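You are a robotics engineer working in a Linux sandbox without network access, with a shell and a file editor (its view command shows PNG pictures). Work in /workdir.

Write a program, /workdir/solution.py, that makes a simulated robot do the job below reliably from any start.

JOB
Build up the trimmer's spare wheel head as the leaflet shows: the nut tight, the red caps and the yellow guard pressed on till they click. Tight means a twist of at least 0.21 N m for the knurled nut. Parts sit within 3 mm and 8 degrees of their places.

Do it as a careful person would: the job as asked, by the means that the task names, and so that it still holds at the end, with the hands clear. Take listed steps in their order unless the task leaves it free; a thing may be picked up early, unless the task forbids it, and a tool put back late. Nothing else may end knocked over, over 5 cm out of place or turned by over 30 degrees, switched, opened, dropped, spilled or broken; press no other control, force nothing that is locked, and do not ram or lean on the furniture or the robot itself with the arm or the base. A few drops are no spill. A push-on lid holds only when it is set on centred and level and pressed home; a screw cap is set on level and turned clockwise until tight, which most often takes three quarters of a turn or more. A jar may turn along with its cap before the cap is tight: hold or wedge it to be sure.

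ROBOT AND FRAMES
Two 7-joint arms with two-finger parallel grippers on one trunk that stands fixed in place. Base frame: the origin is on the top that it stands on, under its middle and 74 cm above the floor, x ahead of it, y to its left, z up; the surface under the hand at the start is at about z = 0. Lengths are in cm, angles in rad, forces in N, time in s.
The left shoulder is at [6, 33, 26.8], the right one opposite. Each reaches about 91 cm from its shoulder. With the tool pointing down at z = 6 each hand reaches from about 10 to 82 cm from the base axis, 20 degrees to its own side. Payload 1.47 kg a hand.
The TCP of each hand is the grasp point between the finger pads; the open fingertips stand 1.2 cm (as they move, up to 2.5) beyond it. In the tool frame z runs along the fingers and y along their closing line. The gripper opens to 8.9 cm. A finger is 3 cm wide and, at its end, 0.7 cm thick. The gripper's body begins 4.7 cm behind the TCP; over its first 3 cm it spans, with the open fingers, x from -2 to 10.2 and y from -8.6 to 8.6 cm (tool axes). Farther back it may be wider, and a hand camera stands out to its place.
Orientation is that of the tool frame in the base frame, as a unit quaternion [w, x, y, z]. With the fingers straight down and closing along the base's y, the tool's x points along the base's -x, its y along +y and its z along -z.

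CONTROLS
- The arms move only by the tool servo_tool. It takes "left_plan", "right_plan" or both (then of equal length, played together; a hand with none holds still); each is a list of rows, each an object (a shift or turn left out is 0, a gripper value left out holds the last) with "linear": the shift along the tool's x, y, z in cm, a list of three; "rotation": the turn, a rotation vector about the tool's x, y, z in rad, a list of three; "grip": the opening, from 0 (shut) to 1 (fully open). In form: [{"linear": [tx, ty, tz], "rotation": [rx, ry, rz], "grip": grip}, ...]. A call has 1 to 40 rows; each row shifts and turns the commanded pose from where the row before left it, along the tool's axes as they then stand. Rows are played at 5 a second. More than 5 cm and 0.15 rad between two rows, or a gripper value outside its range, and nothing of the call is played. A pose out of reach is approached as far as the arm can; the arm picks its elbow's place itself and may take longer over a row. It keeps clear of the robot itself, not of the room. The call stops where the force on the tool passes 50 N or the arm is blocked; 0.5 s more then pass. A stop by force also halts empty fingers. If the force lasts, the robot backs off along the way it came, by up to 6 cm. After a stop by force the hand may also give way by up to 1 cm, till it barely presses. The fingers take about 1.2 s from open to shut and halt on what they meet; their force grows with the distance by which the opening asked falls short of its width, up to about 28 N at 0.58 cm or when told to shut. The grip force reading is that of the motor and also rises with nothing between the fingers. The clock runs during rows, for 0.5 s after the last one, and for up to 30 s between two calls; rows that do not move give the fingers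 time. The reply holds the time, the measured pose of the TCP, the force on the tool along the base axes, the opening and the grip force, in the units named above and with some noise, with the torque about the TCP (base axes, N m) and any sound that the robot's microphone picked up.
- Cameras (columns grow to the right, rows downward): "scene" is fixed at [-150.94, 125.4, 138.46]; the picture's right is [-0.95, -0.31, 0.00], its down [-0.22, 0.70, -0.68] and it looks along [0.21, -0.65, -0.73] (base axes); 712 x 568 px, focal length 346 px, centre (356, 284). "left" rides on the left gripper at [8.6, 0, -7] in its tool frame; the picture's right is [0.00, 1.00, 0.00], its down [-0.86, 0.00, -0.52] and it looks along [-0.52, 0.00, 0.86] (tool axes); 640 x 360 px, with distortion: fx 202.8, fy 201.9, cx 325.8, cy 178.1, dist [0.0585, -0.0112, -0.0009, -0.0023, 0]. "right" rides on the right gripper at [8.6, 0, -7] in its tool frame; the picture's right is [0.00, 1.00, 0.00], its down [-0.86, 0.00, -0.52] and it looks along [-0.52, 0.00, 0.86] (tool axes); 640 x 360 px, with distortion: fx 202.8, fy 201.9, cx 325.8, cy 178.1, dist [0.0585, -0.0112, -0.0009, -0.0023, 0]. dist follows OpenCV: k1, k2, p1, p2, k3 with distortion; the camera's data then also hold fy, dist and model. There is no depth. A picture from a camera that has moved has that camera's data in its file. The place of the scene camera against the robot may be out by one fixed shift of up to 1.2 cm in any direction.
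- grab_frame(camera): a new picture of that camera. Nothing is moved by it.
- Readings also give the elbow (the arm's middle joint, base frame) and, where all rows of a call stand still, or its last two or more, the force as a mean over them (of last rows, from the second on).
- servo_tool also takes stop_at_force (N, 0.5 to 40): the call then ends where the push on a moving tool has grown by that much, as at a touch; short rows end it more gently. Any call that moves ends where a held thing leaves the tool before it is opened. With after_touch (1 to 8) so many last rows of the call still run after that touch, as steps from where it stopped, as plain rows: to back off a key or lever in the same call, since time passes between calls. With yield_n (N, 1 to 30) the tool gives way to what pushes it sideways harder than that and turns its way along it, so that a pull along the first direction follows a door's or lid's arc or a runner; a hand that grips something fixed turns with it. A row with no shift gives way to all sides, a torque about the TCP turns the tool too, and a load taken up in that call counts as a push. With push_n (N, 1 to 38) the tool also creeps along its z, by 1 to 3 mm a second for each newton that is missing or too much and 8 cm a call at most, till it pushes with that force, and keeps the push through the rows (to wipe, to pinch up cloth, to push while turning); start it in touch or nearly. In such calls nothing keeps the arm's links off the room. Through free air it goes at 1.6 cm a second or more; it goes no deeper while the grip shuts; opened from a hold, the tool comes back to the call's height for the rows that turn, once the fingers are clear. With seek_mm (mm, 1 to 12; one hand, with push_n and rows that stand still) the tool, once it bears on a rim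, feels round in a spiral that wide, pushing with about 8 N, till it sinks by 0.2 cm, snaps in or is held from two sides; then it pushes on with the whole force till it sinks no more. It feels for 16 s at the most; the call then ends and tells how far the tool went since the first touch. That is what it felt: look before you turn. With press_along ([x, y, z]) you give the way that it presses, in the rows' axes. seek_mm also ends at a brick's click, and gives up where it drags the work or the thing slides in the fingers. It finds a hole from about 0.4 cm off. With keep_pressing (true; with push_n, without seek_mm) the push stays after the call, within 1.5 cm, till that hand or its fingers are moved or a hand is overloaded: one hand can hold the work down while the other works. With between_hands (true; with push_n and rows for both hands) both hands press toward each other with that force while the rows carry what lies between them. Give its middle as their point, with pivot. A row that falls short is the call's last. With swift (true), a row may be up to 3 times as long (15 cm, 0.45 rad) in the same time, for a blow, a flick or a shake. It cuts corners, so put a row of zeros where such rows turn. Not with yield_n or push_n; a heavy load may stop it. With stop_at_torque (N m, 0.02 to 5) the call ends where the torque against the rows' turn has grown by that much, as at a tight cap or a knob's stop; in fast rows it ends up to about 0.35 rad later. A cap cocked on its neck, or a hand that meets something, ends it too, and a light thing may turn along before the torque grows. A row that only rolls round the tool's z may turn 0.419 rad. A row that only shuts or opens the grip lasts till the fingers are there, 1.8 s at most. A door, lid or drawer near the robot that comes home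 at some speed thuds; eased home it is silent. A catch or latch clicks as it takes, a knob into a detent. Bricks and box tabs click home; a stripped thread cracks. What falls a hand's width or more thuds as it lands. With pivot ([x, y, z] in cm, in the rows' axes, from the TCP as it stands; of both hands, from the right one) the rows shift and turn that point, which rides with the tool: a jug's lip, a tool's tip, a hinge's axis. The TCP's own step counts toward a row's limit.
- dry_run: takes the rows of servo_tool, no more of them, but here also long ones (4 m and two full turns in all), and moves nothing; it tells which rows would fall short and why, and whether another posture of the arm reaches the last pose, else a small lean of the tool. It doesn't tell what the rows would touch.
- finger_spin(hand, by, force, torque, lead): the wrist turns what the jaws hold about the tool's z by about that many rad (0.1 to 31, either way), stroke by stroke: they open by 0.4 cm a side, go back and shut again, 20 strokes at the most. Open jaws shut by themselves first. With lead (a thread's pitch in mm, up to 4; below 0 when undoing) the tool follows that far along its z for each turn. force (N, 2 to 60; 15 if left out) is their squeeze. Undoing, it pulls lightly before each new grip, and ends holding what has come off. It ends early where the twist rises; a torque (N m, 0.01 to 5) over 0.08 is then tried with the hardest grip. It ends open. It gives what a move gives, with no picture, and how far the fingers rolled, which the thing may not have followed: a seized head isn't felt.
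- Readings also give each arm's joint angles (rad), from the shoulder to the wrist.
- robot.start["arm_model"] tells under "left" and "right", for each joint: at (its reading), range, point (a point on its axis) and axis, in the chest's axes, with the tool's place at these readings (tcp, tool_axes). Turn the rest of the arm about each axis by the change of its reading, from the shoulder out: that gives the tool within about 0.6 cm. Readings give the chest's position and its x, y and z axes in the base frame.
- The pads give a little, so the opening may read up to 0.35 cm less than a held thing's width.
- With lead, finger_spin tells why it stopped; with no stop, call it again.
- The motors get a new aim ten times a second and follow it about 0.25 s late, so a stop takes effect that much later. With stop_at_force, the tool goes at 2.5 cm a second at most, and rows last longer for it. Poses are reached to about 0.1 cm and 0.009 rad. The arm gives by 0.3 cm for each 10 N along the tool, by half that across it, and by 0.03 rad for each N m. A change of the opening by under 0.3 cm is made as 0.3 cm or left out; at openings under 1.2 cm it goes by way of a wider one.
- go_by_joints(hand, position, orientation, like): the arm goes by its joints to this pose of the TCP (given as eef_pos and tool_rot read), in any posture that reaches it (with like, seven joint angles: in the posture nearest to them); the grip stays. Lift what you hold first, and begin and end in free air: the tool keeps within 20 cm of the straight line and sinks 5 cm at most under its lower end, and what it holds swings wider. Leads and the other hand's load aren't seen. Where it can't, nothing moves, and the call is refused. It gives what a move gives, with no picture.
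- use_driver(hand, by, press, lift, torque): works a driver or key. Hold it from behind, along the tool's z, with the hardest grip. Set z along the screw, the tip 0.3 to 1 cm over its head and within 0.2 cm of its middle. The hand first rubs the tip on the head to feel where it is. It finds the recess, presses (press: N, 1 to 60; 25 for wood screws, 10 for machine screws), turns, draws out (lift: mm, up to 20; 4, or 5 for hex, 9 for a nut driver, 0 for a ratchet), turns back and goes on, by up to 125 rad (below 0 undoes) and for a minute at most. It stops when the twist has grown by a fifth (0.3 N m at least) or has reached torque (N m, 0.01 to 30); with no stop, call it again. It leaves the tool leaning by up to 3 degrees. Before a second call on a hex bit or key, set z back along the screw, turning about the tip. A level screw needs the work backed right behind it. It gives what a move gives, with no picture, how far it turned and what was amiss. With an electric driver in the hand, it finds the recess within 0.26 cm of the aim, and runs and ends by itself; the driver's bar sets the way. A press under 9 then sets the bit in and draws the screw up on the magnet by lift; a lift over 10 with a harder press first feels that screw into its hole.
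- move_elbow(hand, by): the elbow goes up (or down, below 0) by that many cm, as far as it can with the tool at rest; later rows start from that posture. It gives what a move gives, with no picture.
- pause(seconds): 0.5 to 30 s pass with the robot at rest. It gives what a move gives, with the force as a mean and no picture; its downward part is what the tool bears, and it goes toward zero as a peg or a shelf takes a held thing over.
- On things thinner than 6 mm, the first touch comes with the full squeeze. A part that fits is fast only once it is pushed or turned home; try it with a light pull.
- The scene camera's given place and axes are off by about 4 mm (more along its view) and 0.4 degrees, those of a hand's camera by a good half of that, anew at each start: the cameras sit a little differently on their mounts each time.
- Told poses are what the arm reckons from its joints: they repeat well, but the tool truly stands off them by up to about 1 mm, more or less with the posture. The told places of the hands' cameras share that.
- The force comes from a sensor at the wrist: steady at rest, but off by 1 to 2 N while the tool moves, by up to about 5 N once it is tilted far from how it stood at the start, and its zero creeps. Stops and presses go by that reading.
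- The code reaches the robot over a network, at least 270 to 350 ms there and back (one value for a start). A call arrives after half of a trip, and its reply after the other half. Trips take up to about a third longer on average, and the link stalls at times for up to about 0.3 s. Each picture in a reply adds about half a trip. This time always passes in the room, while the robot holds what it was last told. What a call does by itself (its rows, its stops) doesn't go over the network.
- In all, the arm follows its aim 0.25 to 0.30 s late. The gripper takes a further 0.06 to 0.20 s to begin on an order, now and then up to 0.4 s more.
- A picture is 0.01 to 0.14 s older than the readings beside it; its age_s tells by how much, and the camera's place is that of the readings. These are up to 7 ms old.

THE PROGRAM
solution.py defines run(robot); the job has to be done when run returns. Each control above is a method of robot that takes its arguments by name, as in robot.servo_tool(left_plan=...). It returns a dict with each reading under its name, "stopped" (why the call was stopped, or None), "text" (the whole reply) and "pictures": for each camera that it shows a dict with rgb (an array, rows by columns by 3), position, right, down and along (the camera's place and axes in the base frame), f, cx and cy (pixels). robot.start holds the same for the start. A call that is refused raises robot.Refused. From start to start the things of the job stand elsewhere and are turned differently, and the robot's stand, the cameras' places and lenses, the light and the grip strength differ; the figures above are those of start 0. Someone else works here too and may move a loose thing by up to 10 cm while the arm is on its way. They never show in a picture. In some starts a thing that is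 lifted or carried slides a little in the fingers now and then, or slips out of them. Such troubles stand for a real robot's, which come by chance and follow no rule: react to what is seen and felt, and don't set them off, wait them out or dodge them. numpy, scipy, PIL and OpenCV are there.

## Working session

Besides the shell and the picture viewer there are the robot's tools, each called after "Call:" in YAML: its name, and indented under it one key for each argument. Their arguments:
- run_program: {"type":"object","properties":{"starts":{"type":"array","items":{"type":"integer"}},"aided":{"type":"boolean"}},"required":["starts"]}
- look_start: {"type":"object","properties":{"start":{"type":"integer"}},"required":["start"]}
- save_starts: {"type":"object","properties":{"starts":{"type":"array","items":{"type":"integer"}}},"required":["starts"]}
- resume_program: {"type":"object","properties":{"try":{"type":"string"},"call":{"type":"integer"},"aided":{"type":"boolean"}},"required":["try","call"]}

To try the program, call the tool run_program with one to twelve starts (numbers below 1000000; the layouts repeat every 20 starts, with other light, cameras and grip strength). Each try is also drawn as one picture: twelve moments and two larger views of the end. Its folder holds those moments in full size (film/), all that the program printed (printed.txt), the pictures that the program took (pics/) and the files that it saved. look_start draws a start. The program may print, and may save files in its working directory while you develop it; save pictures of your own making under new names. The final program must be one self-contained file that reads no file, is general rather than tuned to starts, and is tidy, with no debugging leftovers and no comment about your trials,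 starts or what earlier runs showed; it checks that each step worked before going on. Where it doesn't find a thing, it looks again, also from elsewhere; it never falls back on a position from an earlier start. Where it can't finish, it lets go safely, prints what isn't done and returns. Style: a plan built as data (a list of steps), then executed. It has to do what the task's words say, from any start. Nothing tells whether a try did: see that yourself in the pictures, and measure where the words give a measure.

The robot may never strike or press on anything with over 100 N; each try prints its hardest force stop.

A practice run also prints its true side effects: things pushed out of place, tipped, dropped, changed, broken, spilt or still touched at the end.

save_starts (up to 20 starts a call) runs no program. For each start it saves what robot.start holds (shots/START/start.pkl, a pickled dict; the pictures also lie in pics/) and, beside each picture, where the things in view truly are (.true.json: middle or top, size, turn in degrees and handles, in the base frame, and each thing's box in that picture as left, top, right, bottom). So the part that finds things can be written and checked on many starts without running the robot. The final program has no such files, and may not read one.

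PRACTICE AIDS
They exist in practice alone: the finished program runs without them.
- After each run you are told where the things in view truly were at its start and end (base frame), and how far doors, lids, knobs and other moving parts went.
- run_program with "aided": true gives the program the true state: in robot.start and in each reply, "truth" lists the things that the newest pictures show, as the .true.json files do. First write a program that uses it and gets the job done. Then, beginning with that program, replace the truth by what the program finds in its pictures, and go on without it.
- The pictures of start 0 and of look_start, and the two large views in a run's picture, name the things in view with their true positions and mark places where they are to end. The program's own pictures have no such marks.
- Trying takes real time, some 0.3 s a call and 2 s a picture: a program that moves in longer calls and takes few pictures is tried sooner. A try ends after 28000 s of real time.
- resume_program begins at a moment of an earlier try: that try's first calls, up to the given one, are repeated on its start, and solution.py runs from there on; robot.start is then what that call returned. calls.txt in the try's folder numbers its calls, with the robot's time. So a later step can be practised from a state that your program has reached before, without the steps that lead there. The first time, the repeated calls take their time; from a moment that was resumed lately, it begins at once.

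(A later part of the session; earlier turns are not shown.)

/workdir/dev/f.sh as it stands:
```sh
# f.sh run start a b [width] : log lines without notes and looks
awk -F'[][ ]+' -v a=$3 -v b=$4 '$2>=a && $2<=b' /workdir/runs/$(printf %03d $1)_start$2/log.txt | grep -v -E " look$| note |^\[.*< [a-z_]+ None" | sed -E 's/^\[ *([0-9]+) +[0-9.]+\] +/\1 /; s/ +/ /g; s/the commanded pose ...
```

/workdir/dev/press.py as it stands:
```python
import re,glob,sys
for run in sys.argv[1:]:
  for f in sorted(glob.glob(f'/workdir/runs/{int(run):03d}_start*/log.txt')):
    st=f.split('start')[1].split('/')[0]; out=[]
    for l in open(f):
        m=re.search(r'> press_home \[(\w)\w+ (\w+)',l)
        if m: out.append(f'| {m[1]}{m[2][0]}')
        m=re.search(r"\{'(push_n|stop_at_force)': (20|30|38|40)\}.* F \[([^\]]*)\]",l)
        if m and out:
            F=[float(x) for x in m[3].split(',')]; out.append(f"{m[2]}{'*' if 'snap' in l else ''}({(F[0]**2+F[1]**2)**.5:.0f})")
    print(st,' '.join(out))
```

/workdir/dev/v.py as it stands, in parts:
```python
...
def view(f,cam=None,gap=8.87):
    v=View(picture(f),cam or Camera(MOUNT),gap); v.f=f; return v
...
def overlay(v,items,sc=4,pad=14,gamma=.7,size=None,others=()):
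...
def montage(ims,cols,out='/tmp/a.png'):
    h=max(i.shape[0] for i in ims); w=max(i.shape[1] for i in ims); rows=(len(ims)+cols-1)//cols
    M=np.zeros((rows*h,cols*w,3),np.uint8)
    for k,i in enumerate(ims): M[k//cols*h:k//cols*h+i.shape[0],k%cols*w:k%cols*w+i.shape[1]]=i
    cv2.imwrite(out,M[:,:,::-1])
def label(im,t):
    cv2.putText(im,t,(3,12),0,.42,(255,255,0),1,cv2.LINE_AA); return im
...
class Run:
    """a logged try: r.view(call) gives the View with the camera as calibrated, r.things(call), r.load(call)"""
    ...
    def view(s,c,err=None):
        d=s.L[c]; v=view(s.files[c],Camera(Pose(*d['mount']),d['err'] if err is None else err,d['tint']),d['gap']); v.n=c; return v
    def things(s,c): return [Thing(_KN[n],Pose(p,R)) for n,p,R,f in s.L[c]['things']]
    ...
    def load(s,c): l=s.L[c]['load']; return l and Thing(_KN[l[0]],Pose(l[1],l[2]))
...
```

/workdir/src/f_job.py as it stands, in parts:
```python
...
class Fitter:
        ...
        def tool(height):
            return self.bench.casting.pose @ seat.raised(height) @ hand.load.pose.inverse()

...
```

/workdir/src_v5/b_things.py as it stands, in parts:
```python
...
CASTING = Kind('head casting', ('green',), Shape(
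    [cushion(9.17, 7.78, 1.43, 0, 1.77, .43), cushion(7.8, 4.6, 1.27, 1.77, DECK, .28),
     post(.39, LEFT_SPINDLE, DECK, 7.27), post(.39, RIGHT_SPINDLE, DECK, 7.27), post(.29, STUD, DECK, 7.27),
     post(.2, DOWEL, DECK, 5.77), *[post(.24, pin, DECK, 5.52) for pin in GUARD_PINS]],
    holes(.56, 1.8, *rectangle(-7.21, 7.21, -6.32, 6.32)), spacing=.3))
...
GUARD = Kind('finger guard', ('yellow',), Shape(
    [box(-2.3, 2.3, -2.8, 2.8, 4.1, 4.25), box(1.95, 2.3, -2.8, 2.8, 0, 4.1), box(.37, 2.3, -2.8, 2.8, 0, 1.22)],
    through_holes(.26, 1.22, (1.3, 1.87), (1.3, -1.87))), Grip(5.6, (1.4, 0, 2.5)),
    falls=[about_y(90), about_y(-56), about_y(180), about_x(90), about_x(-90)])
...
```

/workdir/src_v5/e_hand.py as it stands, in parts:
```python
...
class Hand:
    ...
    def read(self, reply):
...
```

```bash
cd /workdir; bash dev/f.sh 30 164 385 415 300 | cut -c1-330; python dev/press.py 30
```

```text
385 l servo 9 T([32.07 39.96 10.56] y-154.1 l[-0.7 0.5]) F [0.0, 0.6, 0.5] gap 7.18 j [ 1.9 0.9 -2.1 -0.4] 
385 > close_on [left <finger guard [33.404 40.633 0.911] y-154.2 t0.7 s0.75> G(T([32.12 39.97 5.58] y-154.2 l[-0.4 0.5]) gap7.2 sd0True c1.7) [v380 v383]]
386 l servo 1 T([32.03 39.9 8.59] y-153.8 l[-0.1 0.2]) F [-0.1, 0.6, 0.4] gap 7.18 j [ 1.9 0.8 -2.1 -0.5] 
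387 l servo 8 {'stop_at_force': 4} T([32.17 39.97 5.52] y-154.3 l[-0.7 0.5]) F [-0.2, 0.6, 0.6] gap 7.18 j [ 1.9 0.7 -1.9 -0.5] 
388 refit close_on <finger guard [33.465 40.624 0.89 ] y-154.3 t0.7 s0.75> d [ 0.061 -0.009 -0.02 ] [ 0. 0. -0.1] sup0.42 fill [0.96]
388 refit close_on <finger guard [33.407 40.623 0.923] y-154.1 t0.7 s0.75> d [ 0.003 -0.01 0.012] [ 0. -0. 0.] sup0.56 fill [1.0, 0.99, 0.96]
389 l servo 1 T([32.19 39.97 5.55] y-154.3 l[-0.7 0.6]) F [-0.3, 0.6, 0.6] gap 5.62 j [ 1.9 0.7 -1.9 -0.5] 
390 l servo 3 T([32.19 39.97 7.03] y-154.3 l[-0.7 0.6]) F [-0.3, 0.3, 0.3] gap 5.62 j [ 1.9 0.8 -2. -0.5] 
390 > set_on [left yellow guard pressed on t]
392 l servo 28 T([37.54 6.95 14.59] y-0.2 l[-0.1 -0. ]) F [-0.1, 0.4, 0.2] gap 5.62 j [ 2.6 0.2 -2. -2.7] 
393 l servo 2 T([37.72 7. 12.91] y0.0 l[-0.1 0. ]) F [-0.3, 0.4, 0.5] gap 5.62 j [ 2.6 0.2 -1.9 -2.6] 
393 > check_hold [left]
394 refit check_hold <finger guard [36.461 6.948 8.243] y0.0 t1.2 s1.00> d [-0.07 -0.043 0.024] [-0.9 -0.9 -0. ] sup0.64 fill [0.99]
394 refit check_hold <head casting [33.002 6.983 -0.02 ] y-0.3 t0.1 s1.00> d [-0.161 0.002 -0.149] [ 0. 0. -0.1] sup0.60 fill [0.41]
395 l servo 1 T([37.39 7.04 12.45] y-0.5 l[0.3 0. ]) F [-0.1, 0.6, 0.3] gap 5.62 j [ 2.6 0.1 -1.9 -2.6] 
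396 l servo 1 T([37.52 6.99 12.46] y-0.6 l[0.3 0. ]) F [-0.1, 0.0, 0.4] gap 5.62 j [ 2.6 0.1 -1.9 -2.6] 
397 l servo 1 T([37.42 6.96 12.45] y-0.1 l[-0.1 -0.1]) F [0.1, 0.5, 0.1] gap 5.62 j [ 2.6 0.1 -1.9 -2.6] 
398 l servo 1 T([37.51 7.08 12.44] y-0.1 l[-0.1 -0.1]) F [0.1, 0.3, 0.2] gap 5.62 j [ 2.6 0.1 -1.9 -2.6] 
399 l servo 34 {'stop_at_force': 4} T([37.51 7.08 10.18] y-0.3 l[0.1 0. ]) F [0.1, -0.4, 0.6] gap 5.62 j [ 2.5 -0. -1.8 -2.5] ["stopped in row 25 (left hand): the force on the tool changed by as much as was asked; "]
400 l servo 3 {'push_n': 10, 'seek_mm': 4, 'press_along': [-5.999940000599995e-06, -0.001999980000199998, 0.9999980000199999]} T([37.4 8.57 7.89] y4.2 l[ 0.4 -2.1]) F [-5.2, 4.5, 9.0] gap 5.62 j [ 2.4 -0.1 -1.7 -2.2] ['the left tool went since the first touch: [-0.16, 1.57, -1.47]', 'heard: snap', '
401 l servo 1 T([37.38 8.56 7.88] y4.2 l[ 0.9 -2.6]) F [-0.1, 0.1, 0.4] gap 6.51 j [ 2.4 -0.1 -1.7 -2.2] ['stops so far: 1, the hardest at 51 N']
401 > press_home [left yellow guard pressed on t]
402 l servo 6 T([37.44 8.56 12.88] y4.1 l[ 0.7 -2.3]) F [-0.1, -0.1, 0.3] gap 6.51 j [ 1.9 -0.3 -1.2 -2.1] ['stops so far: 1, the hardest at 51 N']
403 l servo 1 T([37.45 8.55 12.89] y4.2 l[ 0.7 -2.3]) F [0.0, 0.2, 0.5] gap 0.0 j [ 1.9 -0.3 -1.2 -2.1] ['stops so far: 1, the hardest at 51 N']
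404 l servo 1 T([37.6 6.94 12.28] y4.4 l[ 0.2 -0.2]) F [-0.1, 0.4, 0.6] gap 0.0 j [ 2. -0.2 -1.3 -2.2] ['stops so far: 1, the hardest at 51 N']
405 l servo 15 {'stop_at_force': 4} T([37.56 6.86 11.36] y4.2 l[0.1 0.2]) F [-0.4, 0.3, 1.2] gap 0.0 j [ 2.1 -0.1 -1.4 -2.3] ['stops so far: 1, the hardest at 51 N', "stopped in row 12 (left hand): the force on the tool changed by as much as was asked; "]
406 l servo 3 T([37.51 6.92 14.34] y4.2 l[0. 0.2]) F [-0.2, 0.2, 0.4] gap 0.0 j [ 1.9 -0.2 -1.2 -2.1] ['stops so far: 1, the hardest at 51 N']
406 PRINT done: yellow guard pressed on the rear pins
408 l servo 2 T([31.09 7. 14.48] y-0.1 l[-0.3 -0.1]) F [-0.3, 0.4, 0.5] gap 0.0 j [ 1.8 -0.4 -1. -2. ] ['stops so far: 1, the hardest at 51 N']
409 l servo 1 T([31.05 6.98 14.47] y-0.1 l[-0.2 -0. ]) F [0.0, 0.2, 0.5] gap 8.89 j [ 1.8 -0.4 -1. -2. ] ['stops so far: 1, the hardest at 51 N']
410 refit check_seat <spindle cap [33.008 8.427 6.825] y-0.3 t0.1 s1.00> d [ 0.002 -0.001 0.243] [0. 0.1 0. ] sup0.14 fill [0.47]
410 refit check_seat <spindle cap [32.987 4.972 6.343] y-0.3 t0.1 s1.00> d [-0.001 -0.001 -0.234] [ 0.1 0.1 -0. ] sup0.30 fill [0.43]
410 refit check_seat <knurled nut [27.183 6.438 5.994] y-0.3 t0.5 s1.00> d [-0.003 0.003 -0.182] [-0.3 -0.5 -0. ] sup0.13 fill [0.72]
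410 refit check_seat <finger guard [36.164 6.962 4.81 ] y0.3 t6.4 s1.00> d [-0.006 0.003 0.229] [-2.6 -5.9 0.6] sup0.28 fill [0.74]
412 l servo 7 T([31.66 5.55 14.46] y45.2 l[ 0.1 -0. ]) F [-0.2, 0.3, 0.5] gap 8.89 j [ 1.7 -0.3 -0.9 -1.3] ['stops so far: 1, the hardest at 51 N']
413 refit check_seat <spindle cap [33.003 8.43 6.564] y-0.3 t0.2 s1.00> d [-0.003 0.002 -0.018] [-0. -0.2 -0. ] sup0.23 fill [0.43]
413 refit check_seat <spindle cap [32.991 4.972 6.773] y-0.3 t0.3 s1.00> d [ 0.004 -0.002 0.196] [0.1 0.2 0. ] sup0.12 fill [0.41]
413 refit check_seat <knurled nut [27.19 6.431 5.625] y-0.3 t0.3 s1.00> d [ 0.004 -0.005 -0.551] [ 0. 0.3 -0. ] sup0.19 fill [0.54]
413 refit check_seat <finger guard [36.166 6.958 4.248] y0.4 t2.8 s1.00> d [-0.004 -0.001 -0.334] [-1.7 -2.3 0.7] sup0.25 fill [0.72]
413 PRINT stopped: not seen at its place in the end: spindle cap, spindle cap, knurled nut, finger guard
413 PRINT not done: the last look at the finished head
413 > empty_hand []
414 l servo 1 T([31.64 5.56 14.45] y45.0 l[0. 0.]) F [-0.2, 0.2, 0.4] gap 8.89 j [ 1.7 -0.3 -0.9 -1.3] ['stops so far: 1, the hardest at 51 N']
415 l servo 3 T([31.59 5.53 26.02] y45.0 l[-0.1 0. ]) F [-0.2, 0.0, 1.0] gap 8.89 j [ 1.7 -0.5 -0.7 -1.2] ['stops so far: 1, the hardest at 51 N']
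154 | rr | lr | ly
155 | rr | lr | ly
156 | rr | lr | ly
157 | lr | rr | ly
158 | lr | rr | ly
159 | lr | rr | ly
160 | lr | rr | ly
161 | rr | lr | ly
162 | rr | lr | ly
163 | rr | lr | ly
164 | lr | rr | ly
165 | rr | lr | ly
```

```bash
cd /workdir && bash dev/f.sh 30 162 288 304 200
```

```text
288 r servo 1 T([ 30.38 -14.84 6.94] y-119.3 l[-0.1 -0.1]) F [-0.1, 0.1, 0.1] gap 4.41 j [ 1.8 -0.7 -1.3 0.3] 
289 r servo 8 {'stop_at_force': 4} T([ 30.42 -14.84 3.89] y-119.3 l[-0.1 0.1]) F [0.1, 0.4, -0.1] gap 4.41 j [ 1.9 -0.6 -1.5 0.3] 
290 refit close_on <knurled nut [ 30.4 -14.79 0.939] y0.7 t0.1 s0.71> d [0.029 0.059 0.021] [-0. -0. -0.] sup0.72 fill [0.99]
290 refit close_on <knurled nut [ 30.385 -14.823 0.913] y0.7 t0.2 s0.71> d [ 0.014 0.026 -0.006] [-0.1 0. 0. ] sup0.62 fill [1.0, 1.0, 0.99]
291 r servo 1 T([ 30.43 -14.84 3.89] y-119.3 l[ 0.1 -0.3]) F [0.0, 0.1, -0.1] gap 2.77 j [ 1.9 -0.6 -1.5 0.3] 
292 r servo 4 T([ 30.39 -14.85 5.37] y-119.3 l[ 0.1 -0.3]) F [0.0, 0.5, -0.7] gap 2.77 j [ 1.9 -0.6 -1.4 0.3] 
292 > set_on [right knurled nut tight on the ]
294 r servo 12 T([22.27 11.46 12.93] y-105.0 l[-0.3 0.1]) F [0.2, 0.4, -1.0] gap 2.77 j [ 3.1 -0.7 -1.7 0.5] 
295 r servo 2 T([22.47 11.42 11.58] y-105.4 l[0.2 0. ]) F [0.1, 0.2, -0.4] gap 2.77 j [ 3.1 -1. -1.6 0.6] ['right hand out of reach, : row 2 (row 2: joint 1 at its end ; short by 0.5 cm and 0.0 rad)']
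296 r servo 1 T([22.37 11.32 11.12] y-105.4 l[0.2 0. ]) F [0.1, 0.2, -0.5] gap 2.77 j [ 3.1 -1. -1.6 0.6] 
296 > check_hold [right]
297 refit check_hold <knurled nut [22.374 11.337 8.136] y14.6 t0.3 s1.00> d [ 0.007 -0.009 0.007] [-0. -0.4 0. ] sup0.78 fill [0.8]
297 refit check_hold <head casting [28.006 12.007 -0.037] y-0.2 t0.1 s1.00> d [-0.097 0.056 -0.06 ] [ 0. 0. -0.1] sup0.54 fill [0.55]
298 r servo 1 T([22.38 11.32 11.12] y-105.4 l[0.2 0. ]) F [0.0, 0.2, -0.5] gap 2.77 j [ 3.1 -1. -1.6 0.6] ['right hand out of reach, : row 1 (row 1: joint 1 at its end ; short by 0.5 cm and 0.017 rad)
299 r servo 1 T([22.37 11.3 10.99] y-105.4 l[-0.5 0.3]) F [0.0, 0.3, -0.6] gap 2.77 j [ 3.1 -1. -1.6 0.6] 
300 r servo 1 T([22.51 11.32 10.97] y-105.5 l[-0.4 0.3]) F [0.0, 0.1, -0.5] gap 2.77 j [ 3.1 -1. -1.6 0.6] ['right hand out of reach, : row 1 (row 1: joint 1 at its end ; short by 0.3 cm and 0.017 rad
301 r servo 1 T([22.51 11.37 10.94] y-105.8 l[0.1 0.5]) F [-0.1, 0.4, -0.5] gap 2.77 j [ 3.1 -1. -1.6 0.7] ['right hand out of reach, : row 1 (row 1: joint 1 at its end ; short by 0.4 cm and 0.017 rad
301 PRINT knurled nut tight on the stud: the right hand can't hold its place
301 > empty_hand []
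302 r servo 3 T([22.53 11.32 13.49] y-106.0 l[0.1 0.5]) F [0.3, 0.2, -0.8] gap 2.77 j [ 3. -1. -1.5 0.6] 
302 > set_down [right]
304 r servo 7 T([14. -2.12 7.01] y-104.4 l[-0.3 -0. ]) F [0.0, 0.3, -0.9] gap 2.77 j [ 2.7 -1. -1.4 0.8] 
```

```bash
cd /workdir && grep -E "^\[(399|400|401) " runs/030_start164/log.txt | cut -c1-1200; sed -n '398,403p' runs/030_start164/calls.txt; echo; grep -h -o -E "^\[ *[0-9]+ .*seek_mm.*" runs/0{2[0-9],30}_start*/log.txt | wc -l; grep -E "seek_mm" runs/0{2[0-9],30}_start*/log.txt | sed -E "s/'press_along': \[[^]]*\]//; s/runs\///; s/\/log.txt//; s/ +/ /g; s/j \[[^]]*\]//; s/\{[^}]*\}//" | cut -c1-260
```

```text
[399  847.2]    l servo 34 {'stop_at_force': 4} T([37.51  7.08 10.18] y-0.3 l[0.1 0. ]) F [0.1, -0.4, 0.6] gap 5.62 j [ 2.5 -0.  -1.8 -2.5] ["stopped in row 25 (left hand): the force on the tool changed by as much as was asked; the commanded pose now lies on the row's line, as far along as the tool got"]
[400  860.5]    l servo 3 {'push_n': 10, 'seek_mm': 4, 'press_along': [-5.999940000599995e-06, -0.001999980000199998, 0.9999980000199999]} T([37.4   8.57  7.89] y4.2 l[ 0.4 -2.1]) F [-5.2, 4.5, 9.0] gap 5.62 j [ 2.4 -0.1 -1.7 -2.2] ['the left tool went since the first touch: [-0.16, 1.57, -1.47]', 'heard: snap', 'stops so far: 1, the hardest at 51 N', 'stopped in row 3 (left hand): the force on the tool passed its limit at 51 N (the readings are from after the stop); the commanded pose is now the measured one', ('M', [-0.25, 0.19, -0.03])]
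[401  861.9]    l servo 1  T([37.38  8.56  7.88] y4.2 l[ 0.9 -2.6]) F [-0.1, 0.1, 0.4] gap 6.51 j [ 2.4 -0.1 -1.7 -2.2] ['stops so far: 1, the hardest at 51 N']
[401  861.9] < set_on None cpu0.2 
[401  861.9] > press_home [left yellow guard pressed on t]
398 841.3 s servo_tool
399 847.2 s servo_tool
400 860.5 s servo_tool
401 861.9 s servo_tool
402 863.9 s servo_tool
403 866.0 s servo_tool

100
020_start107:[ 64 101.3] r servo 3  T([33.03 8.35 7.84] y-120.6 l[-0.7 0.9]) F [0.8, -0.2, 1.1] gap 1.27  ['the right tool went since the first touch: [0.01, -0.08, -0.04]', 'stopped in row 3 (right hand): it sank and bears again, or is held from two sides; th
020_start107:[ 94 154.2] l servo 3  T([33.6 4.51 7.62] y135.2 l[ 0.1 -20.2]) F [0.8, 0.2, 1.3] gap 1.27  ['the left tool went since the first touch: [-0.25, 0.25, -2.82]', 'stopped in row 3 (left hand): it sank and bears again, or is held from two sides; the c
020_start107:[143 241.1] l servo 3  T([35.9 6.86 8.22] y90.0 l[ 1. -0.6]) F [-0.4, 0.1, 2.3] gap 0.31  ['the left tool went since the first touch: [-0.11, 0.2, -1.53]', 'stopped in row 3 (left hand): it sank and bears again, or is held from two sides; the comm
020_start107:[197 328.5] l servo 3  T([27.87 6.54 7.47] y-179.9 l[ 0.1 -0.2]) F [0.9, -0.3, 0.7] gap 2.59  ['the left tool went since the first touch: [-0.28, -0.02, -2.82]', 'stops so far: 1, the hardest at 56 N', 'stopped in row 3 (left hand): it sank and be
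020_start109:[ 68 123.2] l servo 3  T([33.22 -2.41 7.69] y103.0 l[ 0.9 -20.9]) F [3.9, -1.2, 6.3] gap 1.29  ['the left tool went since the first touch: [0.01, -0.02, -0.14]', ('M', [0.01, 0.1, 0.02])]
020_start111:[ 93 156.8] r servo 3  T([28.01 -0.08 7.74] y-120.0 l[-0.7 1.2]) F [0.2, -0.4, 0.0] gap 1.29  ['the right tool went since the first touch: [0.03, -0.07, -0.11]', 'stopped in row 3 (right hand): it sank and bears again, or is held from two sides; t
024_start120:[174 296.4] r servo 3  T([32.59 4.28 8.24] y-120.4 l[-0.8 1.9]) F [-0.2, 0.2, 0.4] gap 2.73  ['the right tool went since the first touch: [0.05, -0.15, -0.12]', 'stopped in row 3 (right hand): it sank and bears again, or is held from two sides; th
024_start121:[ 67 116.4] r servo 3  T([32.91 -1.75 7.87] y-120.7 l[-0.5 2.1]) F [-0.7, -0.6, 0.4] gap 1.28  ['the right tool went since the first touch: [-0.06, -0.13, -0.03]', 'stopped in row 3 (right hand): it sank and bears again, or is held from two sides;
024_start121:[658 1293.0] l servo 3  T([37.47 -2.21 10.2 ] y-178.9 l[-0.6 0.1]) F [-0.4, 1.5, -0.2] gap 5.6  ['the left tool went since the first touch: [0.16, 0.36, -1.35]', 'stopped in row 3 (left hand): it sank and bears again, or is held from two sides; th
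024_start121:[664 1308.5] l servo 3  T([37.43 -2.17 10.2 ] y-179.8 l[-0.6 0.3]) F [-0.5, 1.5, -0.2] gap 5.6  ['the left tool went since the first touch: [0.12, 0.34, -1.33]', 'stopped in row 3 (left hand): it sank and bears again, or is held from two sides; th
024_start121:[671 1325.2] l servo 3  T([37.46 -2.05 10.19] y-179.7 l[-0.5 0.2]) F [-0.3, 1.1, -0.5] gap 5.6  ['the left tool went since the first touch: [0.14, 0.33, -1.32]', 'stopped in row 3 (left hand): it sank and bears again, or is held from two sides; th
024_start121:[705 1397.3] r servo 3  T([37.58 -3.02 9.47] y179.8 l[ 0.1 -0.3]) F [0.2, -0.3, 1.0] gap 5.6  ['the right tool went since the first touch: [0.06, -0.19, -0.77]', 'stopped in row 3 (right hand): it sank and bears again, or is held from two sides; t
024_start122:[248 415.8] l servo 3  T([27.92 10.12 9.68] y105.5 l[-0.4 2. ]) F [0.4, 0.1, 1.5] gap 1.68  ['the left tool went since the first touch: [-0.05, 0.08, -0.01]', 'stopped in row 3 (left hand): it sank and bears again, or is held from two sides; the c
024_start122:[300 503.9] l servo 3  T([21.66 11.44 7.75] y-178.7 l[ 0.4 28.2]) F [-0.2, 0.8, 2.1] gap 2.6  ['the left tool went since the first touch: [0.07, 0.04, -0.03]', 'stopped in row 3 (left hand): it sank and bears again, or is held from two sides; the 
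024_start123:[156 266.3] r servo 3  T([28.25 0.98 7.64] y-104.5 l[ 0.3 -20.7]) F [0.6, -12.3, 10.0] gap 1.28  ['the right tool went since the first touch: [0.04, 0.08, -0.16]', ('M', [-0.25, 0.04, 0.07])]
024_start123:[275 473.0] l servo 3  T([27.67 2.78 9.86] y74.6 l[ -1.3 -11.6]) F [3.3, 0.5, 11.6] gap 1.68  ['the left tool went since the first touch: [-0.14, -0.07, -0.03]', ('M', [0.16, -0.08, -0.01])]
024_start124:[154 272.7] l servo 3  T([33. 4.96 7.67] y119.3 l[-0.5 0.9]) F [0.8, 0.3, 0.5] gap 1.29  ['the left tool went since the first touch: [-0.07, 0.04, -0.11]', 'stopped in row 3 (left hand): it sank and bears again, or is held from two sides; the comm
024_start124:[314 555.5] l servo 3  T([28.69 6.53 7.78] y179.9 l[ 0.8 -20. ]) F [1.7, -0.1, 0.7] gap 2.58  ['the left tool went since the first touch: [-0.01, 0.13, 0.04]', 'stopped in row 3 (left hand): it sank and bears again, or is held from two sides; the 
024_start125:[233 399.0] l servo 3  T([ 32.89 -10.1 9.59] y89.7 l[-1.9 0.7]) F [0.6, 0.7, 1.0] gap 1.68  ['the left tool went since the first touch: [-0.11, 0.02, 0.0]', 'stopped in row 3 (left hand): it sank and bears again, or is held from two sides; the com
024_start126:[306 521.6] l servo 3  T([27.38 6.45 7.59] y0.1 l[-0.4 -9.9]) F [-0.2, 0.2, 0.8] gap 2.59  ['the left tool went since the first touch: [-0.24, 0.22, -2.81]', 'stopped in row 3 (left hand): it sank and bears again, or is held from two sides; the co
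024_start128:[174 311.6] r servo 3  T([32.39 9.08 8.12] y133.2 l[-0.2 -0.5]) F [-1.2, 3.0, 5.9] gap 3.8  ['the right tool went since the first touch: [0.11, -0.09, -0.15]', ('M', [0.01, -0.04, 0.0])]
024_start128:[263 457.2] r servo 3  T([32.94 5.01 9.82] y-104.5 l[-0.3 2. ]) F [-0.3, 0.4, 0.4] gap 1.68  ['the right tool went since the first touch: [0.02, -0.13, 0.02]', 'stopped in row 3 (right hand): it sank and bears again, or is held from two sides; the
025_start127:[ 85 440.0] r servo 3  T([32.54 4.44 8.57] y-120.3 l[ 0.5 -0.3]) F [-0.3, -1.2, 1.1] gap 2.64  ['the right tool went since the first touch: [-0.01, 0.17, -0.03]', 'stopped in row 3 (right hand): it sank and bears again, or is held from two sides; 
026_start130:[ 67 113.9] l servo 3  T([28.09 2.88 7.71] y105.8 l[ -0.3 -10. ]) F [-0.1, 0.4, 1.0] gap 1.31  ['the left tool went since the first touch: [-0.05, -0.04, -0.02]', 'stopped in row 3 (left hand): it sank and bears again, or is held from two sides; t
026_start130:[284 471.3] r servo 3  T([27.95 0.92 9.75] y-91.1 l[ 1.2 -19. ]) F [-0.1, 0.4, 0.2] gap 1.68  ['the right tool went since the first touch: [-0.06, -0.07, -0.1]', 'heard: snap', 'stopped in row 3 (right hand): it sank and bears again, or is held fr
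026_start131:[ 96 155.2] l servo 3  T([27.95 0.14 7.85] y121.2 l[-0.6 0.1]) F [0.5, 0.0, 1.5] gap 1.33  ['the left tool went since the first touch: [-0.05, -0.04, -0.03]', 'stopped in row 3 (left hand): it sank and bears again, or is held from two sides; the c
026_start132:[177 282.8] r servo 3  T([32.56 -0.65 8.39] y-119.8 l[ 0.2 -0.6]) F [0.5, -0.5, 0.7] gap 2.65  ['the right tool went since the first touch: [0.0, 0.14, -0.05]', 'stopped in row 3 (right hand): it sank and bears again, or is held from two sides; th
026_start132:[203 326.1] l servo 3  T([32.93 3.39 9.78] y120.7 l[-0.8 0.7]) F [0.1, 0.1, 0.3] gap 1.68  ['the left tool went since the first touch: [-0.08, 0.01, 0.02]', 'stopped in row 3 (left hand): it sank and bears again, or is held from two sides; the com
026_start132:[235 389.1] r servo 3  T([32.94 -0.11 9.75] y-105.1 l[0.4 0.5]) F [5.3, 15.8, 4.3] gap 1.68  ['the right tool went since the first touch: [-0.03, -0.02, 0.01]', ('M', [0.28, -0.21, 0.0])]
026_start133:[155 253.6] r servo 3  T([27.87 -1.45 8.71] y-47.9 l[ -0.1 -20.8]) F [-0.4, 0.1, 1.8] gap 3.84  ['the right tool went since the first touch: [-0.16, 0.09, -0.49]', 'stopped in row 3 (right hand): it sank and bears again, or is held from two sides;
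026_start134:[ 95 167.0] l servo 3  T([33.39 -5.61 7.62] y120.4 l[ 0. -18.8]) F [-3.2, 1.1, 9.5] gap 1.28  ['the left tool went since the first touch: [-0.03, 0.04, -0.08]', ('M', [0.08, -0.02, 0.03])]
026_start134:[214 393.4] r servo 3  T([32.38 -1.18 8.16] y149.7 l[-0.4 0.1]) F [-0.3, -0.4, 1.2] gap 3.9  ['the right tool went since the first touch: [-0.09, -0.09, -1.16]', 'stopped in row 3 (right hand): it sank and bears again, or is held from two sides; t
026_start135:[198 350.0] r servo 3  T([32.57 -0.95 8.16] y134.1 l[-0.1 0.6]) F [0.0, -0.2, 0.5] gap 3.8  ['the right tool went since the first touch: [-0.04, -0.04, -1.15]', 'stopped in row 3 (right hand): it sank and bears again, or is held from two sides; th
026_start136:[ 66 108.8] r servo 3  T([28.06 3.3 7.8 ] y-121.1 l[-0.3 1.8]) F [-0.1, 0.4, 0.8] gap 1.33  ['the right tool went since the first touch: [-0.05, -0.12, -0.04]', 'stopped in row 3 (right hand): it sank and bears again, or is held from two sides; th
026_start136:[122 204.7] l servo 3  T([28.02 0.14 7.89] y104.8 l[0.3 1.1]) F [-0.4, -0.1, 0.2] gap 1.3  ['the left tool went since the first touch: [-0.02, -0.25, -2.81]', 'stopped in row 3 (left hand): it sank and bears again, or is held from two sides; the c
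026_start136:[151 268.8] l servo 3  T([30.93 1.96 8.16] y90.3 l[2.2 0.7]) F [0.9, -2.1, 4.7] gap 0.32  ['the left tool went since the first touch: [-0.07, 0.21, -0.12]', ('M', [0.04, 0.05, 0.06])]
026_start136:[366 807.6] l servo 3  T([32.73 2.1 9.45] y-179.4 l[0. 0.]) F [-2.1, 0.6, 12.5] gap 5.62  ['the left tool went since the first touch: [0.04, 0.0, -0.02]', ('M', [0.12, -0.05, -0.04])]
026_start137:[ 93 155.7] r servo 3  T([33. 4.94 7.72] y-104.3 l[-0.6 1.2]) F [0.5, -0.3, 0.4] gap 1.3  ['the right tool went since the first touch: [0.0, -0.1, -0.02]', 'stopped in row 3 (right hand): it sank and bears again, or is held from two sides; the com
026_start137:[175 293.8] r servo 3  T([32.53 4.12 8.25] y-119.7 l[-0.6 1.4]) F [0.1, 0.0, 0.7] gap 2.63  ['the right tool went since the first touch: [0.05, -0.14, -0.02]', 'stopped in row 3 (right hand): it sank and bears again, or is held from two sides; the
026_start137:[233 388.6] r servo 3  T([32.98 4.91 9.67] y-105.1 l[-0.2 1.4]) F [0.7, 0.0, 0.9] gap 1.69  ['the right tool went since the first touch: [-0.01, -0.13, 0.03]', 'stopped in row 3 (right hand): it sank and bears again, or is held from two sides; the
026_start138:[362 597.9] r servo 3  T([28.05 -0.05 9.7 ] y-104.6 l[-0.9 2.2]) F [-0.8, -0.4, 1.4] gap 1.68  ['the right tool went since the first touch: [0.05, -0.11, 0.02]', 'stopped in row 3 (right hand): it sank and bears again, or is held from two sides; t
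026_start139:[112 188.2] r servo 3  T([33.07 5.49 7.63] y-103.2 l[ 0.5 -9.9]) F [7.1, -0.2, 7.0] gap 1.29  ['the right tool went since the first touch: [-0.05, -0.03, -0.18]', ('M', [-0.06, -0.06, 0.06])]
026_start141:[ 64 103.4] l servo 3  T([33.23 -2.09 7.79] y104.6 l[ 0.1 -10.1]) F [-0.3, 0.1, 0.2] gap 1.32  ['the left tool went since the first touch: [-0.15, -0.11, -2.82]', 'stopped in row 3 (left hand): it sank and bears again, or is held from two sides; t
026_start141:[111 183.7] r servo 3  T([33.01 -5.09 7.57] y-105.0 l[-0.1 0.5]) F [-0.6, -0.5, -0.1] gap 1.28  ['the right tool went since the first touch: [-0.05, -0.36, -2.82]', 'stopped in row 3 (right hand): it sank and bears again, or is held from two sides
026_start141:[139 231.3] l servo 3  T([36.08 -3.18 8.22] y89.8 l[ 0.7 -0.7]) F [-0.7, 0.0, 1.6] gap 0.32  ['the left tool went since the first touch: [0.05, 0.18, -1.56]', 'stopped in row 3 (left hand): it sank and bears again, or is held from two sides; the c
026_start141:[361 744.5] l servo 3  T([37.41 -2.89 9.52] y0.0 l[-0.1 0. ]) F [0.5, -0.1, 1.5] gap 5.6  ['the left tool went since the first touch: [-0.22, 0.05, -0.78]', 'stopped in row 3 (left hand): it sank and bears again, or is held from two sides; the com
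028_start142:[ 84 139.6] r servo 3  T([27.89 13.46 7.76] y-119.8 l[-0.1 1.8]) F [-0.2, 0.1, 0.4] gap 1.28  ['the right tool went since the first touch: [-0.05, -0.1, -0.11]', 'stopped in row 3 (right hand): it sank and bears again, or is held from two sides; t
028_start142:[290 496.8] l servo 3  T([21.62 11.4 7.76] y-179.2 l[ 0.4 27.9]) F [0.3, 1.2, 0.1] gap 2.6  ['the left tool went since the first touch: [0.08, 0.05, -0.02]', 'stopped in row 3 (left hand): it sank and bears again, or is held from two sides; the co
028_start142:[348 760.6] l servo 3  T([32.69 11.98 9.41] y179.5 l[-0. 0.3]) F [1.2, 1.0, 0.2] gap 5.6  ['the left tool went since the first touch: [0.09, 0.14, -0.95]', 'heard: snap', 'stopped in row 3 (left hand): it sank and bears again, or is held from two 
028_start143:[104 182.5] r servo 3  T([28.05 0.89 7.8 ] y-92.1 l[ -0.1 -19.4]) F [-0.1, -0.8, 6.8] gap 1.32  ['the right tool went since the first touch: [0.01, -0.13, -0.11]', ('M', [-0.07, -0.05, 0.04])]
028_start143:[302 488.3] l servo 3  T([22.95 1.44 7.7 ] y-179.9 l[0. 1.5]) F [0.1, 1.0, 1.0] gap 2.61  ['the left tool went since the first touch: [0.03, 0.06, -2.74]', 'stopped in row 3 (left hand): it sank and bears again, or is held from two sides; the comm
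028_start144:[ 65 109.7] r servo 3  T([33.1 8.58 7.67] y-119.7 l[-0.2 -0.3]) F [0.8, 0.5, 0.4] gap 1.29  ['the right tool went since the first touch: [0.05, 0.06, -0.18]', 'stopped in row 3 (right hand): it sank and bears again, or is held from two sides; the 
028_start144:[162 275.6] l servo 3  T([32.95 4.98 7.82] y105.9 l[-0.4 0.4]) F [0.0, -0.2, 0.7] gap 1.29  ['the left tool went since the first touch: [-0.06, -0.05, -0.03]', 'stopped in row 3 (left hand): it sank and bears again, or is held from two sides; the 
028_start144:[459 1021.7] l servo 3  T([37.48 7.24 9.53] y0.3 l[-2.9 0.7]) F [-0.5, -4.5, 12.4] gap 5.61  ['the left tool went since the first touch: [0.04, 0.25, 0.0]', ('M', [0.02, -0.06, 0.01])]
028_start145:[151 264.2] r servo 3  T([32.4 -6.2 8.2] y150.3 l[-0.3 -0.2]) F [-0.3, -0.4, 1.2] gap 3.8  ['the right tool went since the first touch: [0.19, -0.1, -1.28]', 'stopped in row 3 (right hand): it sank and bears again, or is held from two sides; the c
028_start146:[218 376.3] r servo 3  T([32.42 9.04 8.15] y135.2 l[0.2 1. ]) F [0.6, -1.4, 1.7] gap 3.8  ['the right tool went since the first touch: [-0.1, -0.02, -0.07]', 'stopped in row 3 (right hand): it sank and bears again, or is held from two sides; the c
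028_start146:[300 515.2] l servo 3  T([32.95 4.86 9.71] y90.8 l[-0.9 0.2]) F [0.2, 0.1, 0.7] gap 1.68  ['the left tool went since the first touch: [-0.11, 0.02, 0.02]', 'stopped in row 3 (left hand): it sank and bears again, or is held from two sides; the comm
028_start148:[225 378.0] l servo 3  T([32.97 4.94 9.59] y105.2 l[-1.3 1. ]) F [0.4, -0.3, -0.6] gap 1.67  ['the left tool went since the first touch: [-0.1, 0.05, -0.11]', 'heard: snap', 'stopped in row 3 (left hand): it sank and bears again, or is held from t
028_start148:[311 692.6] l servo 3  T([37.5 7.11 9.53] y-179.8 l[0.9 0.7]) F [0.8, -1.0, -0.4] gap 5.61  ['the left tool went since the first touch: [-0.09, 0.13, 0.04]', 'stopped in row 3 (left hand): it sank and bears again, or is held from two sides; the co
028_start149:[ 95 175.3] l servo 3  T([33.53 -5.76 7.62] y119.8 l[ 0.7 -20. ]) F [-12.1, -9.2, 8.2] gap 1.29  ['the left tool went since the first touch: [0.06, 0.02, -0.11]', ('M', [0.02, 0.26, 0.17])]
028_start151:[ 65 108.4] l servo 3  T([27.99 3.52 7.87] y120.8 l[-0.6 0.7]) F [-0.1, 0.3, 0.2] gap 1.32  ['the left tool went since the first touch: [-0.08, -0.01, -0.03]', 'stopped in row 3 (left hand): it sank and bears again, or is held from two sides; the 
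028_start151:[171 280.4] r servo 3  T([28. 3.54 8.34] y150.1 l[ -0.4 -20. ]) F [0.0, -1.0, 0.4] gap 3.92  ['the right tool went since the first touch: [-0.34, 0.03, -1.25]', 'stopped in row 3 (right hand): it sank and bears again, or is held from two sides; th
028_start151:[269 448.4] r servo 3  T([27.81 -0.9 9.72] y74.4 l[ 1.1 -22.4]) F [-0.1, 0.0, 0.6] gap 1.68  ['the right tool went since the first touch: [0.02, -0.14, -0.14]', 'heard: snap', 'stopped in row 3 (right hand): it sank and bears again, or is held fro
028_start151:[385 816.4] l servo 3  T([32.5 1.99 9.72] y180.0 l[-0.2 -0.5]) F [-0.4, 1.1, 5.2] gap 5.59  ['the left tool went since the first touch: [-0.11, -0.07, -0.69]', 'stopped in row 3 (left hand): it sank and bears again, or is held from two sides; the 
028_start152:[ 75 131.3] l servo 3  T([32.95 3.47 7.83] y120.4 l[-0.1 1.1]) F [0.0, 0.5, 0.3] gap 1.27  ['the left tool went since the first touch: [-0.06, 0.06, -0.09]', 'stopped in row 3 (left hand): it sank and bears again, or is held from two sides; the co
028_start152:[103 182.4] r servo 3  T([32.94 0.06 7.7 ] y-105.0 l[0.6 1.3]) F [-0.5, -0.1, 0.3] gap 1.27  ['the right tool went since the first touch: [-0.04, -0.08, -0.1]', 'stopped in row 3 (right hand): it sank and bears again, or is held from two sides; th
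028_start153:[ 66 113.4] l servo 3  T([28.01 -1.56 7.91] y119.7 l[0.2 0.6]) F [-0.1, 0.5, 0.2] gap 1.28  ['the left tool went since the first touch: [0.01, 0.02, -0.91]', 'stopped in row 3 (left hand): it sank and bears again, or is held from two sides; the co
028_start153:[ 97 167.1] r servo 3  T([27.99 -5.08 7.74] y-119.8 l[-0.1 1.6]) F [-0.4, -0.6, 0.5] gap 1.33  ['the right tool went since the first touch: [-0.06, -0.11, -2.67]', 'stopped in row 3 (right hand): it sank and bears again, or is held from two sides;
028_start153:[270 473.9] l servo 3  T([22.98 -3.54 7.49] y-179.8 l[0.1 1.1]) F [-0.1, -3.7, 4.9] gap 2.61  ['the left tool went since the first touch: [-0.06, 0.12, -0.04]', ('M', [-0.05, -0.11, -0.02])]
030_start154:[ 62 111.5] r servo 3  T([33. -1.53 7.76] y-120.8 l[-0.4 0.7]) F [1.0, 0.6, 1.1] gap 1.31  ['the right tool went since the first touch: [0.02, -0.07, -0.05]', 'stopped in row 3 (right hand): it sank and bears again, or is held from two sides; the 
030_start154:[ 93 164.6] l servo 3  T([33.43 -5.69 7.67] y119.7 l[ -0. -20.4]) F [-0.2, 0.4, 0.8] gap 1.28  ['the left tool went since the first touch: [-0.1, 0.13, -2.77]', 'stopped in row 3 (left hand): it sank and bears again, or is held from two sides; the
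030_start154:[247 445.4] r servo 3  T([32.52 -5.56 8.04] y-119.7 l[0.4 0.2]) F [1.3, 0.0, 1.2] gap 2.62  ['the right tool went since the first touch: [-0.14, 0.05, -0.19]', 'stopped in row 3 (right hand): it sank and bears again, or is held from two sides; the
030_start154:[392 857.5] l servo 3  T([37.53 -2.94 9.4 ] y0.7 l[ 0.5 -0. ]) F [0.3, 0.2, 1.4] gap 5.6  ['the left tool went since the first touch: [-0.08, 0.04, -0.77]', 'stopped in row 3 (left hand): it sank and bears again, or is held from two sides; the com
030_start155:[169 312.8] l servo 3  T([35.87 -3.24 8.2 ] y89.8 l[ 0.2 -0.7]) F [-0.6, -0.3, 2.0] gap 0.3  ['the left tool went since the first touch: [-0.08, 0.15, -1.57]', 'stopped in row 3 (left hand): it sank and bears again, or is held from two sides; the 
030_start157:[ 67 111.9] l servo 3  T([33.11 8.06 7.8 ] y104.3 l[ 0.7 -8.6]) F [-0.3, -0.2, 0.9] gap 1.29  ['the left tool went since the first touch: [0.02, 0.09, -0.03]', 'stopped in row 3 (left hand): it sank and bears again, or is held from two sides; the 
030_start157:[120 205.7] l servo 3  T([36.08 6.77 8.5 ] y90.4 l[ 0.4 -0.2]) F [-0.5, 0.5, 3.0] gap 0.34  ['the left tool went since the first touch: [0.13, -0.11, -1.56]', 'stopped in row 3 (left hand): it sank and bears again, or is held from two sides; the c
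030_start157:[279 481.8] l servo 3  T([28.26 6.57 7.64] y-179.3 l[ 1.4 -10.2]) F [9.0, -13.1, 3.0] gap 2.58  ['the left tool went since the first touch: [-0.09, 0.06, -0.03]', ('M', [-0.06, 0.01, -0.14])]
030_start157:[357 760.1] l servo 3  T([37.48 7. 9.52] y-179.9 l[-0.2 0.2]) F [0.2, 0.0, 1.1] gap 5.59  ['the left tool went since the first touch: [0.09, 0.07, -0.78]', 'stopped in row 3 (left hand): it sank and bears again, or is held from two sides; the comm
030_start158:[160 276.7] l servo 3  T([28.07 -0.01 7.83] y120.3 l[ 0.4 -0.4]) F [-0.2, -0.2, 0.8] gap 1.28  ['the left tool went since the first touch: [0.04, 0.02, -0.05]', 'stopped in row 3 (left hand): it sank and bears again, or is held from two sides; the
030_start158:[287 488.3] l servo 3  T([27.79 2.8 9.8 ] y75.1 l[ -0.5 -18.8]) F [0.8, -0.7, 0.3] gap 1.68  ['the left tool went since the first touch: [0.03, 0.1, -0.09]', 'heard: snap', 'stopped in row 3 (left hand): it sank and bears again, or is held from tw
030_start159:[ 69 117.0] l servo 3  T([32.88 8.36 7.72] y120.7 l[-0.6 0.1]) F [0.2, 0.2, 0.4] gap 1.27  ['the left tool went since the first touch: [-0.06, -0.02, -0.03]', 'stopped in row 3 (left hand): it sank and bears again, or is held from two sides; the c
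030_start159:[ 98 170.5] r servo 3  T([33.11 5.35 7.82] y-106.2 l[ 0.8 -8.9]) F [0.4, 0.0, -0.3] gap 1.33  ['the right tool went since the first touch: [-0.06, -0.07, -0.02]', 'stopped in row 3 (right hand): it sank and bears again, or is held from two sides; 
030_start159:[205 359.9] l servo 3  T([32.86 8.65 9.82] y120.5 l[0.5 2.1]) F [0.7, -0.6, 1.2] gap 1.68  ['the left tool went since the first touch: [0.0, 0.09, -0.02]', 'stopped in row 3 (left hand): it sank and bears again, or is held from two sides; the comm
030_start159:[271 470.5] l servo 3  T([27.49 6.41 7.95] y0.2 l[ 0.4 -11.1]) F [0.2, -0.2, 0.8] gap 2.6  ['the left tool went since the first touch: [-0.3, 0.05, -2.77]', 'stopped in row 3 (left hand): it sank and bears again, or is held from two sides; the com
030_start159:[394 842.1] l servo 3  T([37.6 6.99 9.43] y-179.8 l[-0.5 -0.5]) F [0.2, 0.8, 2.5] gap 5.6  ['the left tool went since the first touch: [-0.29, 0.0, -0.79]', 'stopped in row 3 (left hand): it sank and bears again, or is held from two sides; the com
030_start160:[ 68 119.3] l servo 3  T([33.26 7.51 7.78] y104.4 l[ 0.4 -19.8]) F [-0.4, -0.6, 0.7] gap 1.32  ['the left tool went since the first touch: [0.02, 0.0, -0.03]', 'stopped in row 3 (left hand): it sank and bears again, or is held from two sides; the 
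030_start160:[167 292.2] r servo 3  T([32.5 8.86 8.17] y134.8 l[-0.5 -0.8]) F [0.3, 0.1, 0.9] gap 3.88  ['the right tool went since the first touch: [0.0, -0.18, -0.01]', 'stopped in row 3 (right hand): it sank and bears again, or is held from two sides; the c
030_start160:[217 376.6] l servo 3  T([32.97 8.38 9.79] y120.4 l[-1.5 1.7]) F [-0.1, 0.4, 1.5] gap 1.68  ['the left tool went since the first touch: [-0.08, 0.06, 0.03]', 'stopped in row 3 (left hand): it sank and bears again, or is held from two sides; the co
030_start160:[247 428.1] r servo 3  T([33.06 5.05 9.69] y-105.1 l[-0.4 1. ]) F [-0.2, 0.1, 0.6] gap 1.68  ['the right tool went since the first touch: [0.03, -0.12, 0.03]', 'stopped in row 3 (right hand): it sank and bears again, or is held from two sides; the
030_start160:[334 737.4] l servo 3  T([37.66 7.01 9.53] y180.0 l[-0.1 -0. ]) F [-0.6, 0.5, 1.3] gap 5.6  ['the left tool went since the first touch: [0.18, 0.16, -0.77]', 'stopped in row 3 (left hand): it sank and bears again, or is held from two sides; the co
030_start161:[151 272.1] l servo 3  T([35.95 -3.19 8.13] y91.3 l[0.1 0.2]) F [-1.1, -2.6, 6.2] gap 0.32  ['the left tool went since the first touch: [-0.03, 0.3, -0.06]', ('M', [0.02, 0.16, 0.06])]
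030_start161:[266 463.1] l servo 3  T([32.97 -5.06 9.54] y91.0 l[-1.9 0.5]) F [-0.3, -0.6, 0.4] gap 1.68  ['the left tool went since the first touch: [-0.14, 0.01, -0.12]', 'heard: snap', 'stopped in row 3 (left hand): it sank and bears again, or is held from 
030_start161:[370 801.5] l servo 3  T([37.55 -3.05 9.38] y0.1 l[-0.5 0.5]) F [-0.4, 0.6, 1.6] gap 5.6  ['the left tool went since the first touch: [-0.25, -0.03, -0.79]', 'stopped in row 3 (left hand): it sank and bears again, or is held from two sides; the co
030_start162:[ 72 123.7] r servo 3  T([28.06 13.52 7.72] y-104.6 l[0.3 1.8]) F [0.2, -0.1, 0.7] gap 1.29  ['the right tool went since the first touch: [-0.04, -0.09, -0.04]', 'stopped in row 3 (right hand): it sank and bears again, or is held from two sides; t
030_start162:[361 783.7] l servo 3  T([32.55 12.16 9.51] y180.0 l[1.8 1.8]) F [6.8, -6.8, 7.6] gap 5.59  ['the left tool went since the first touch: [-0.13, 0.21, 0.04]', ('M', [-0.12, -0.31, -0.06])]
030_start163:[112 193.6] r servo 3  T([28.21 0.99 7.72] y-103.7 l[ -0.1 -21.3]) F [0.7, 1.2, 0.4] gap 1.27  ['the right tool went since the first touch: [0.0, 0.04, -0.1]', 'stopped in row 3 (right hand): it sank and bears again, or is held from two sides; the
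030_start163:[490 943.9] l servo 3  T([32.47 2.1 9.37] y179.5 l[1.3 0.5]) F [-0.9, -5.5, 8.0] gap 5.59  ['the left tool went since the first touch: [0.02, 0.15, 0.0]', ('M', [0.11, -0.17, 0.02])]
030_start164:[280 499.9] l servo 3  T([32.96 8.34 9.79] y120.5 l[-1.3 0.3]) F [0.5, 1.0, 0.9] gap 1.68  ['the left tool went since the first touch: [-0.09, 0.0, 0.02]', 'stopped in row 3 (left hand): it sank and bears again, or is held from two sides; the comm
030_start164:[400 860.5] l servo 3  T([37.4 8.57 7.89] y4.2 l[ 0.4 -2.1]) F [-5.2, 4.5, 9.0] gap 5.62  ['the left tool went since the first touch: [-0.16, 1.57, -1.47]', 'heard: snap', 'stops so far: 1, the hardest at 51 N', 'stopped in row 3 (left hand): the 
030_start165:[207 346.5] r servo 3  T([32.87 -6.09 9.71] y-75.3 l[ 0.7 -8.6]) F [0.8, -0.4, 0.9] gap 1.67  ['the right tool went since the first touch: [-0.02, -0.08, 0.03]', 'stopped in row 3 (right hand): it sank and bears again, or is held from two sides; t
```

```bash
cd /workdir && cat > /tmp/g.py <<'E'
exec(open('/workdir/dev/v.py').read())
r=Run(30,164)
ims=[]
for c in (394,410):
    v=r.view(c); cas=[t for t in r.things(c) if t.kind is CASTING][0]
    ld=r.load(c)
    items=[(CASTING.shape,cas.pose)]
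    if ld: items.append((GUARD.shape,v.tool@ld.pose))
    ims.append(label(overlay(v,items,size=620),str(c)))
montage(ims,2)
E
python /tmp/g.py
```

```text
(no output)
```

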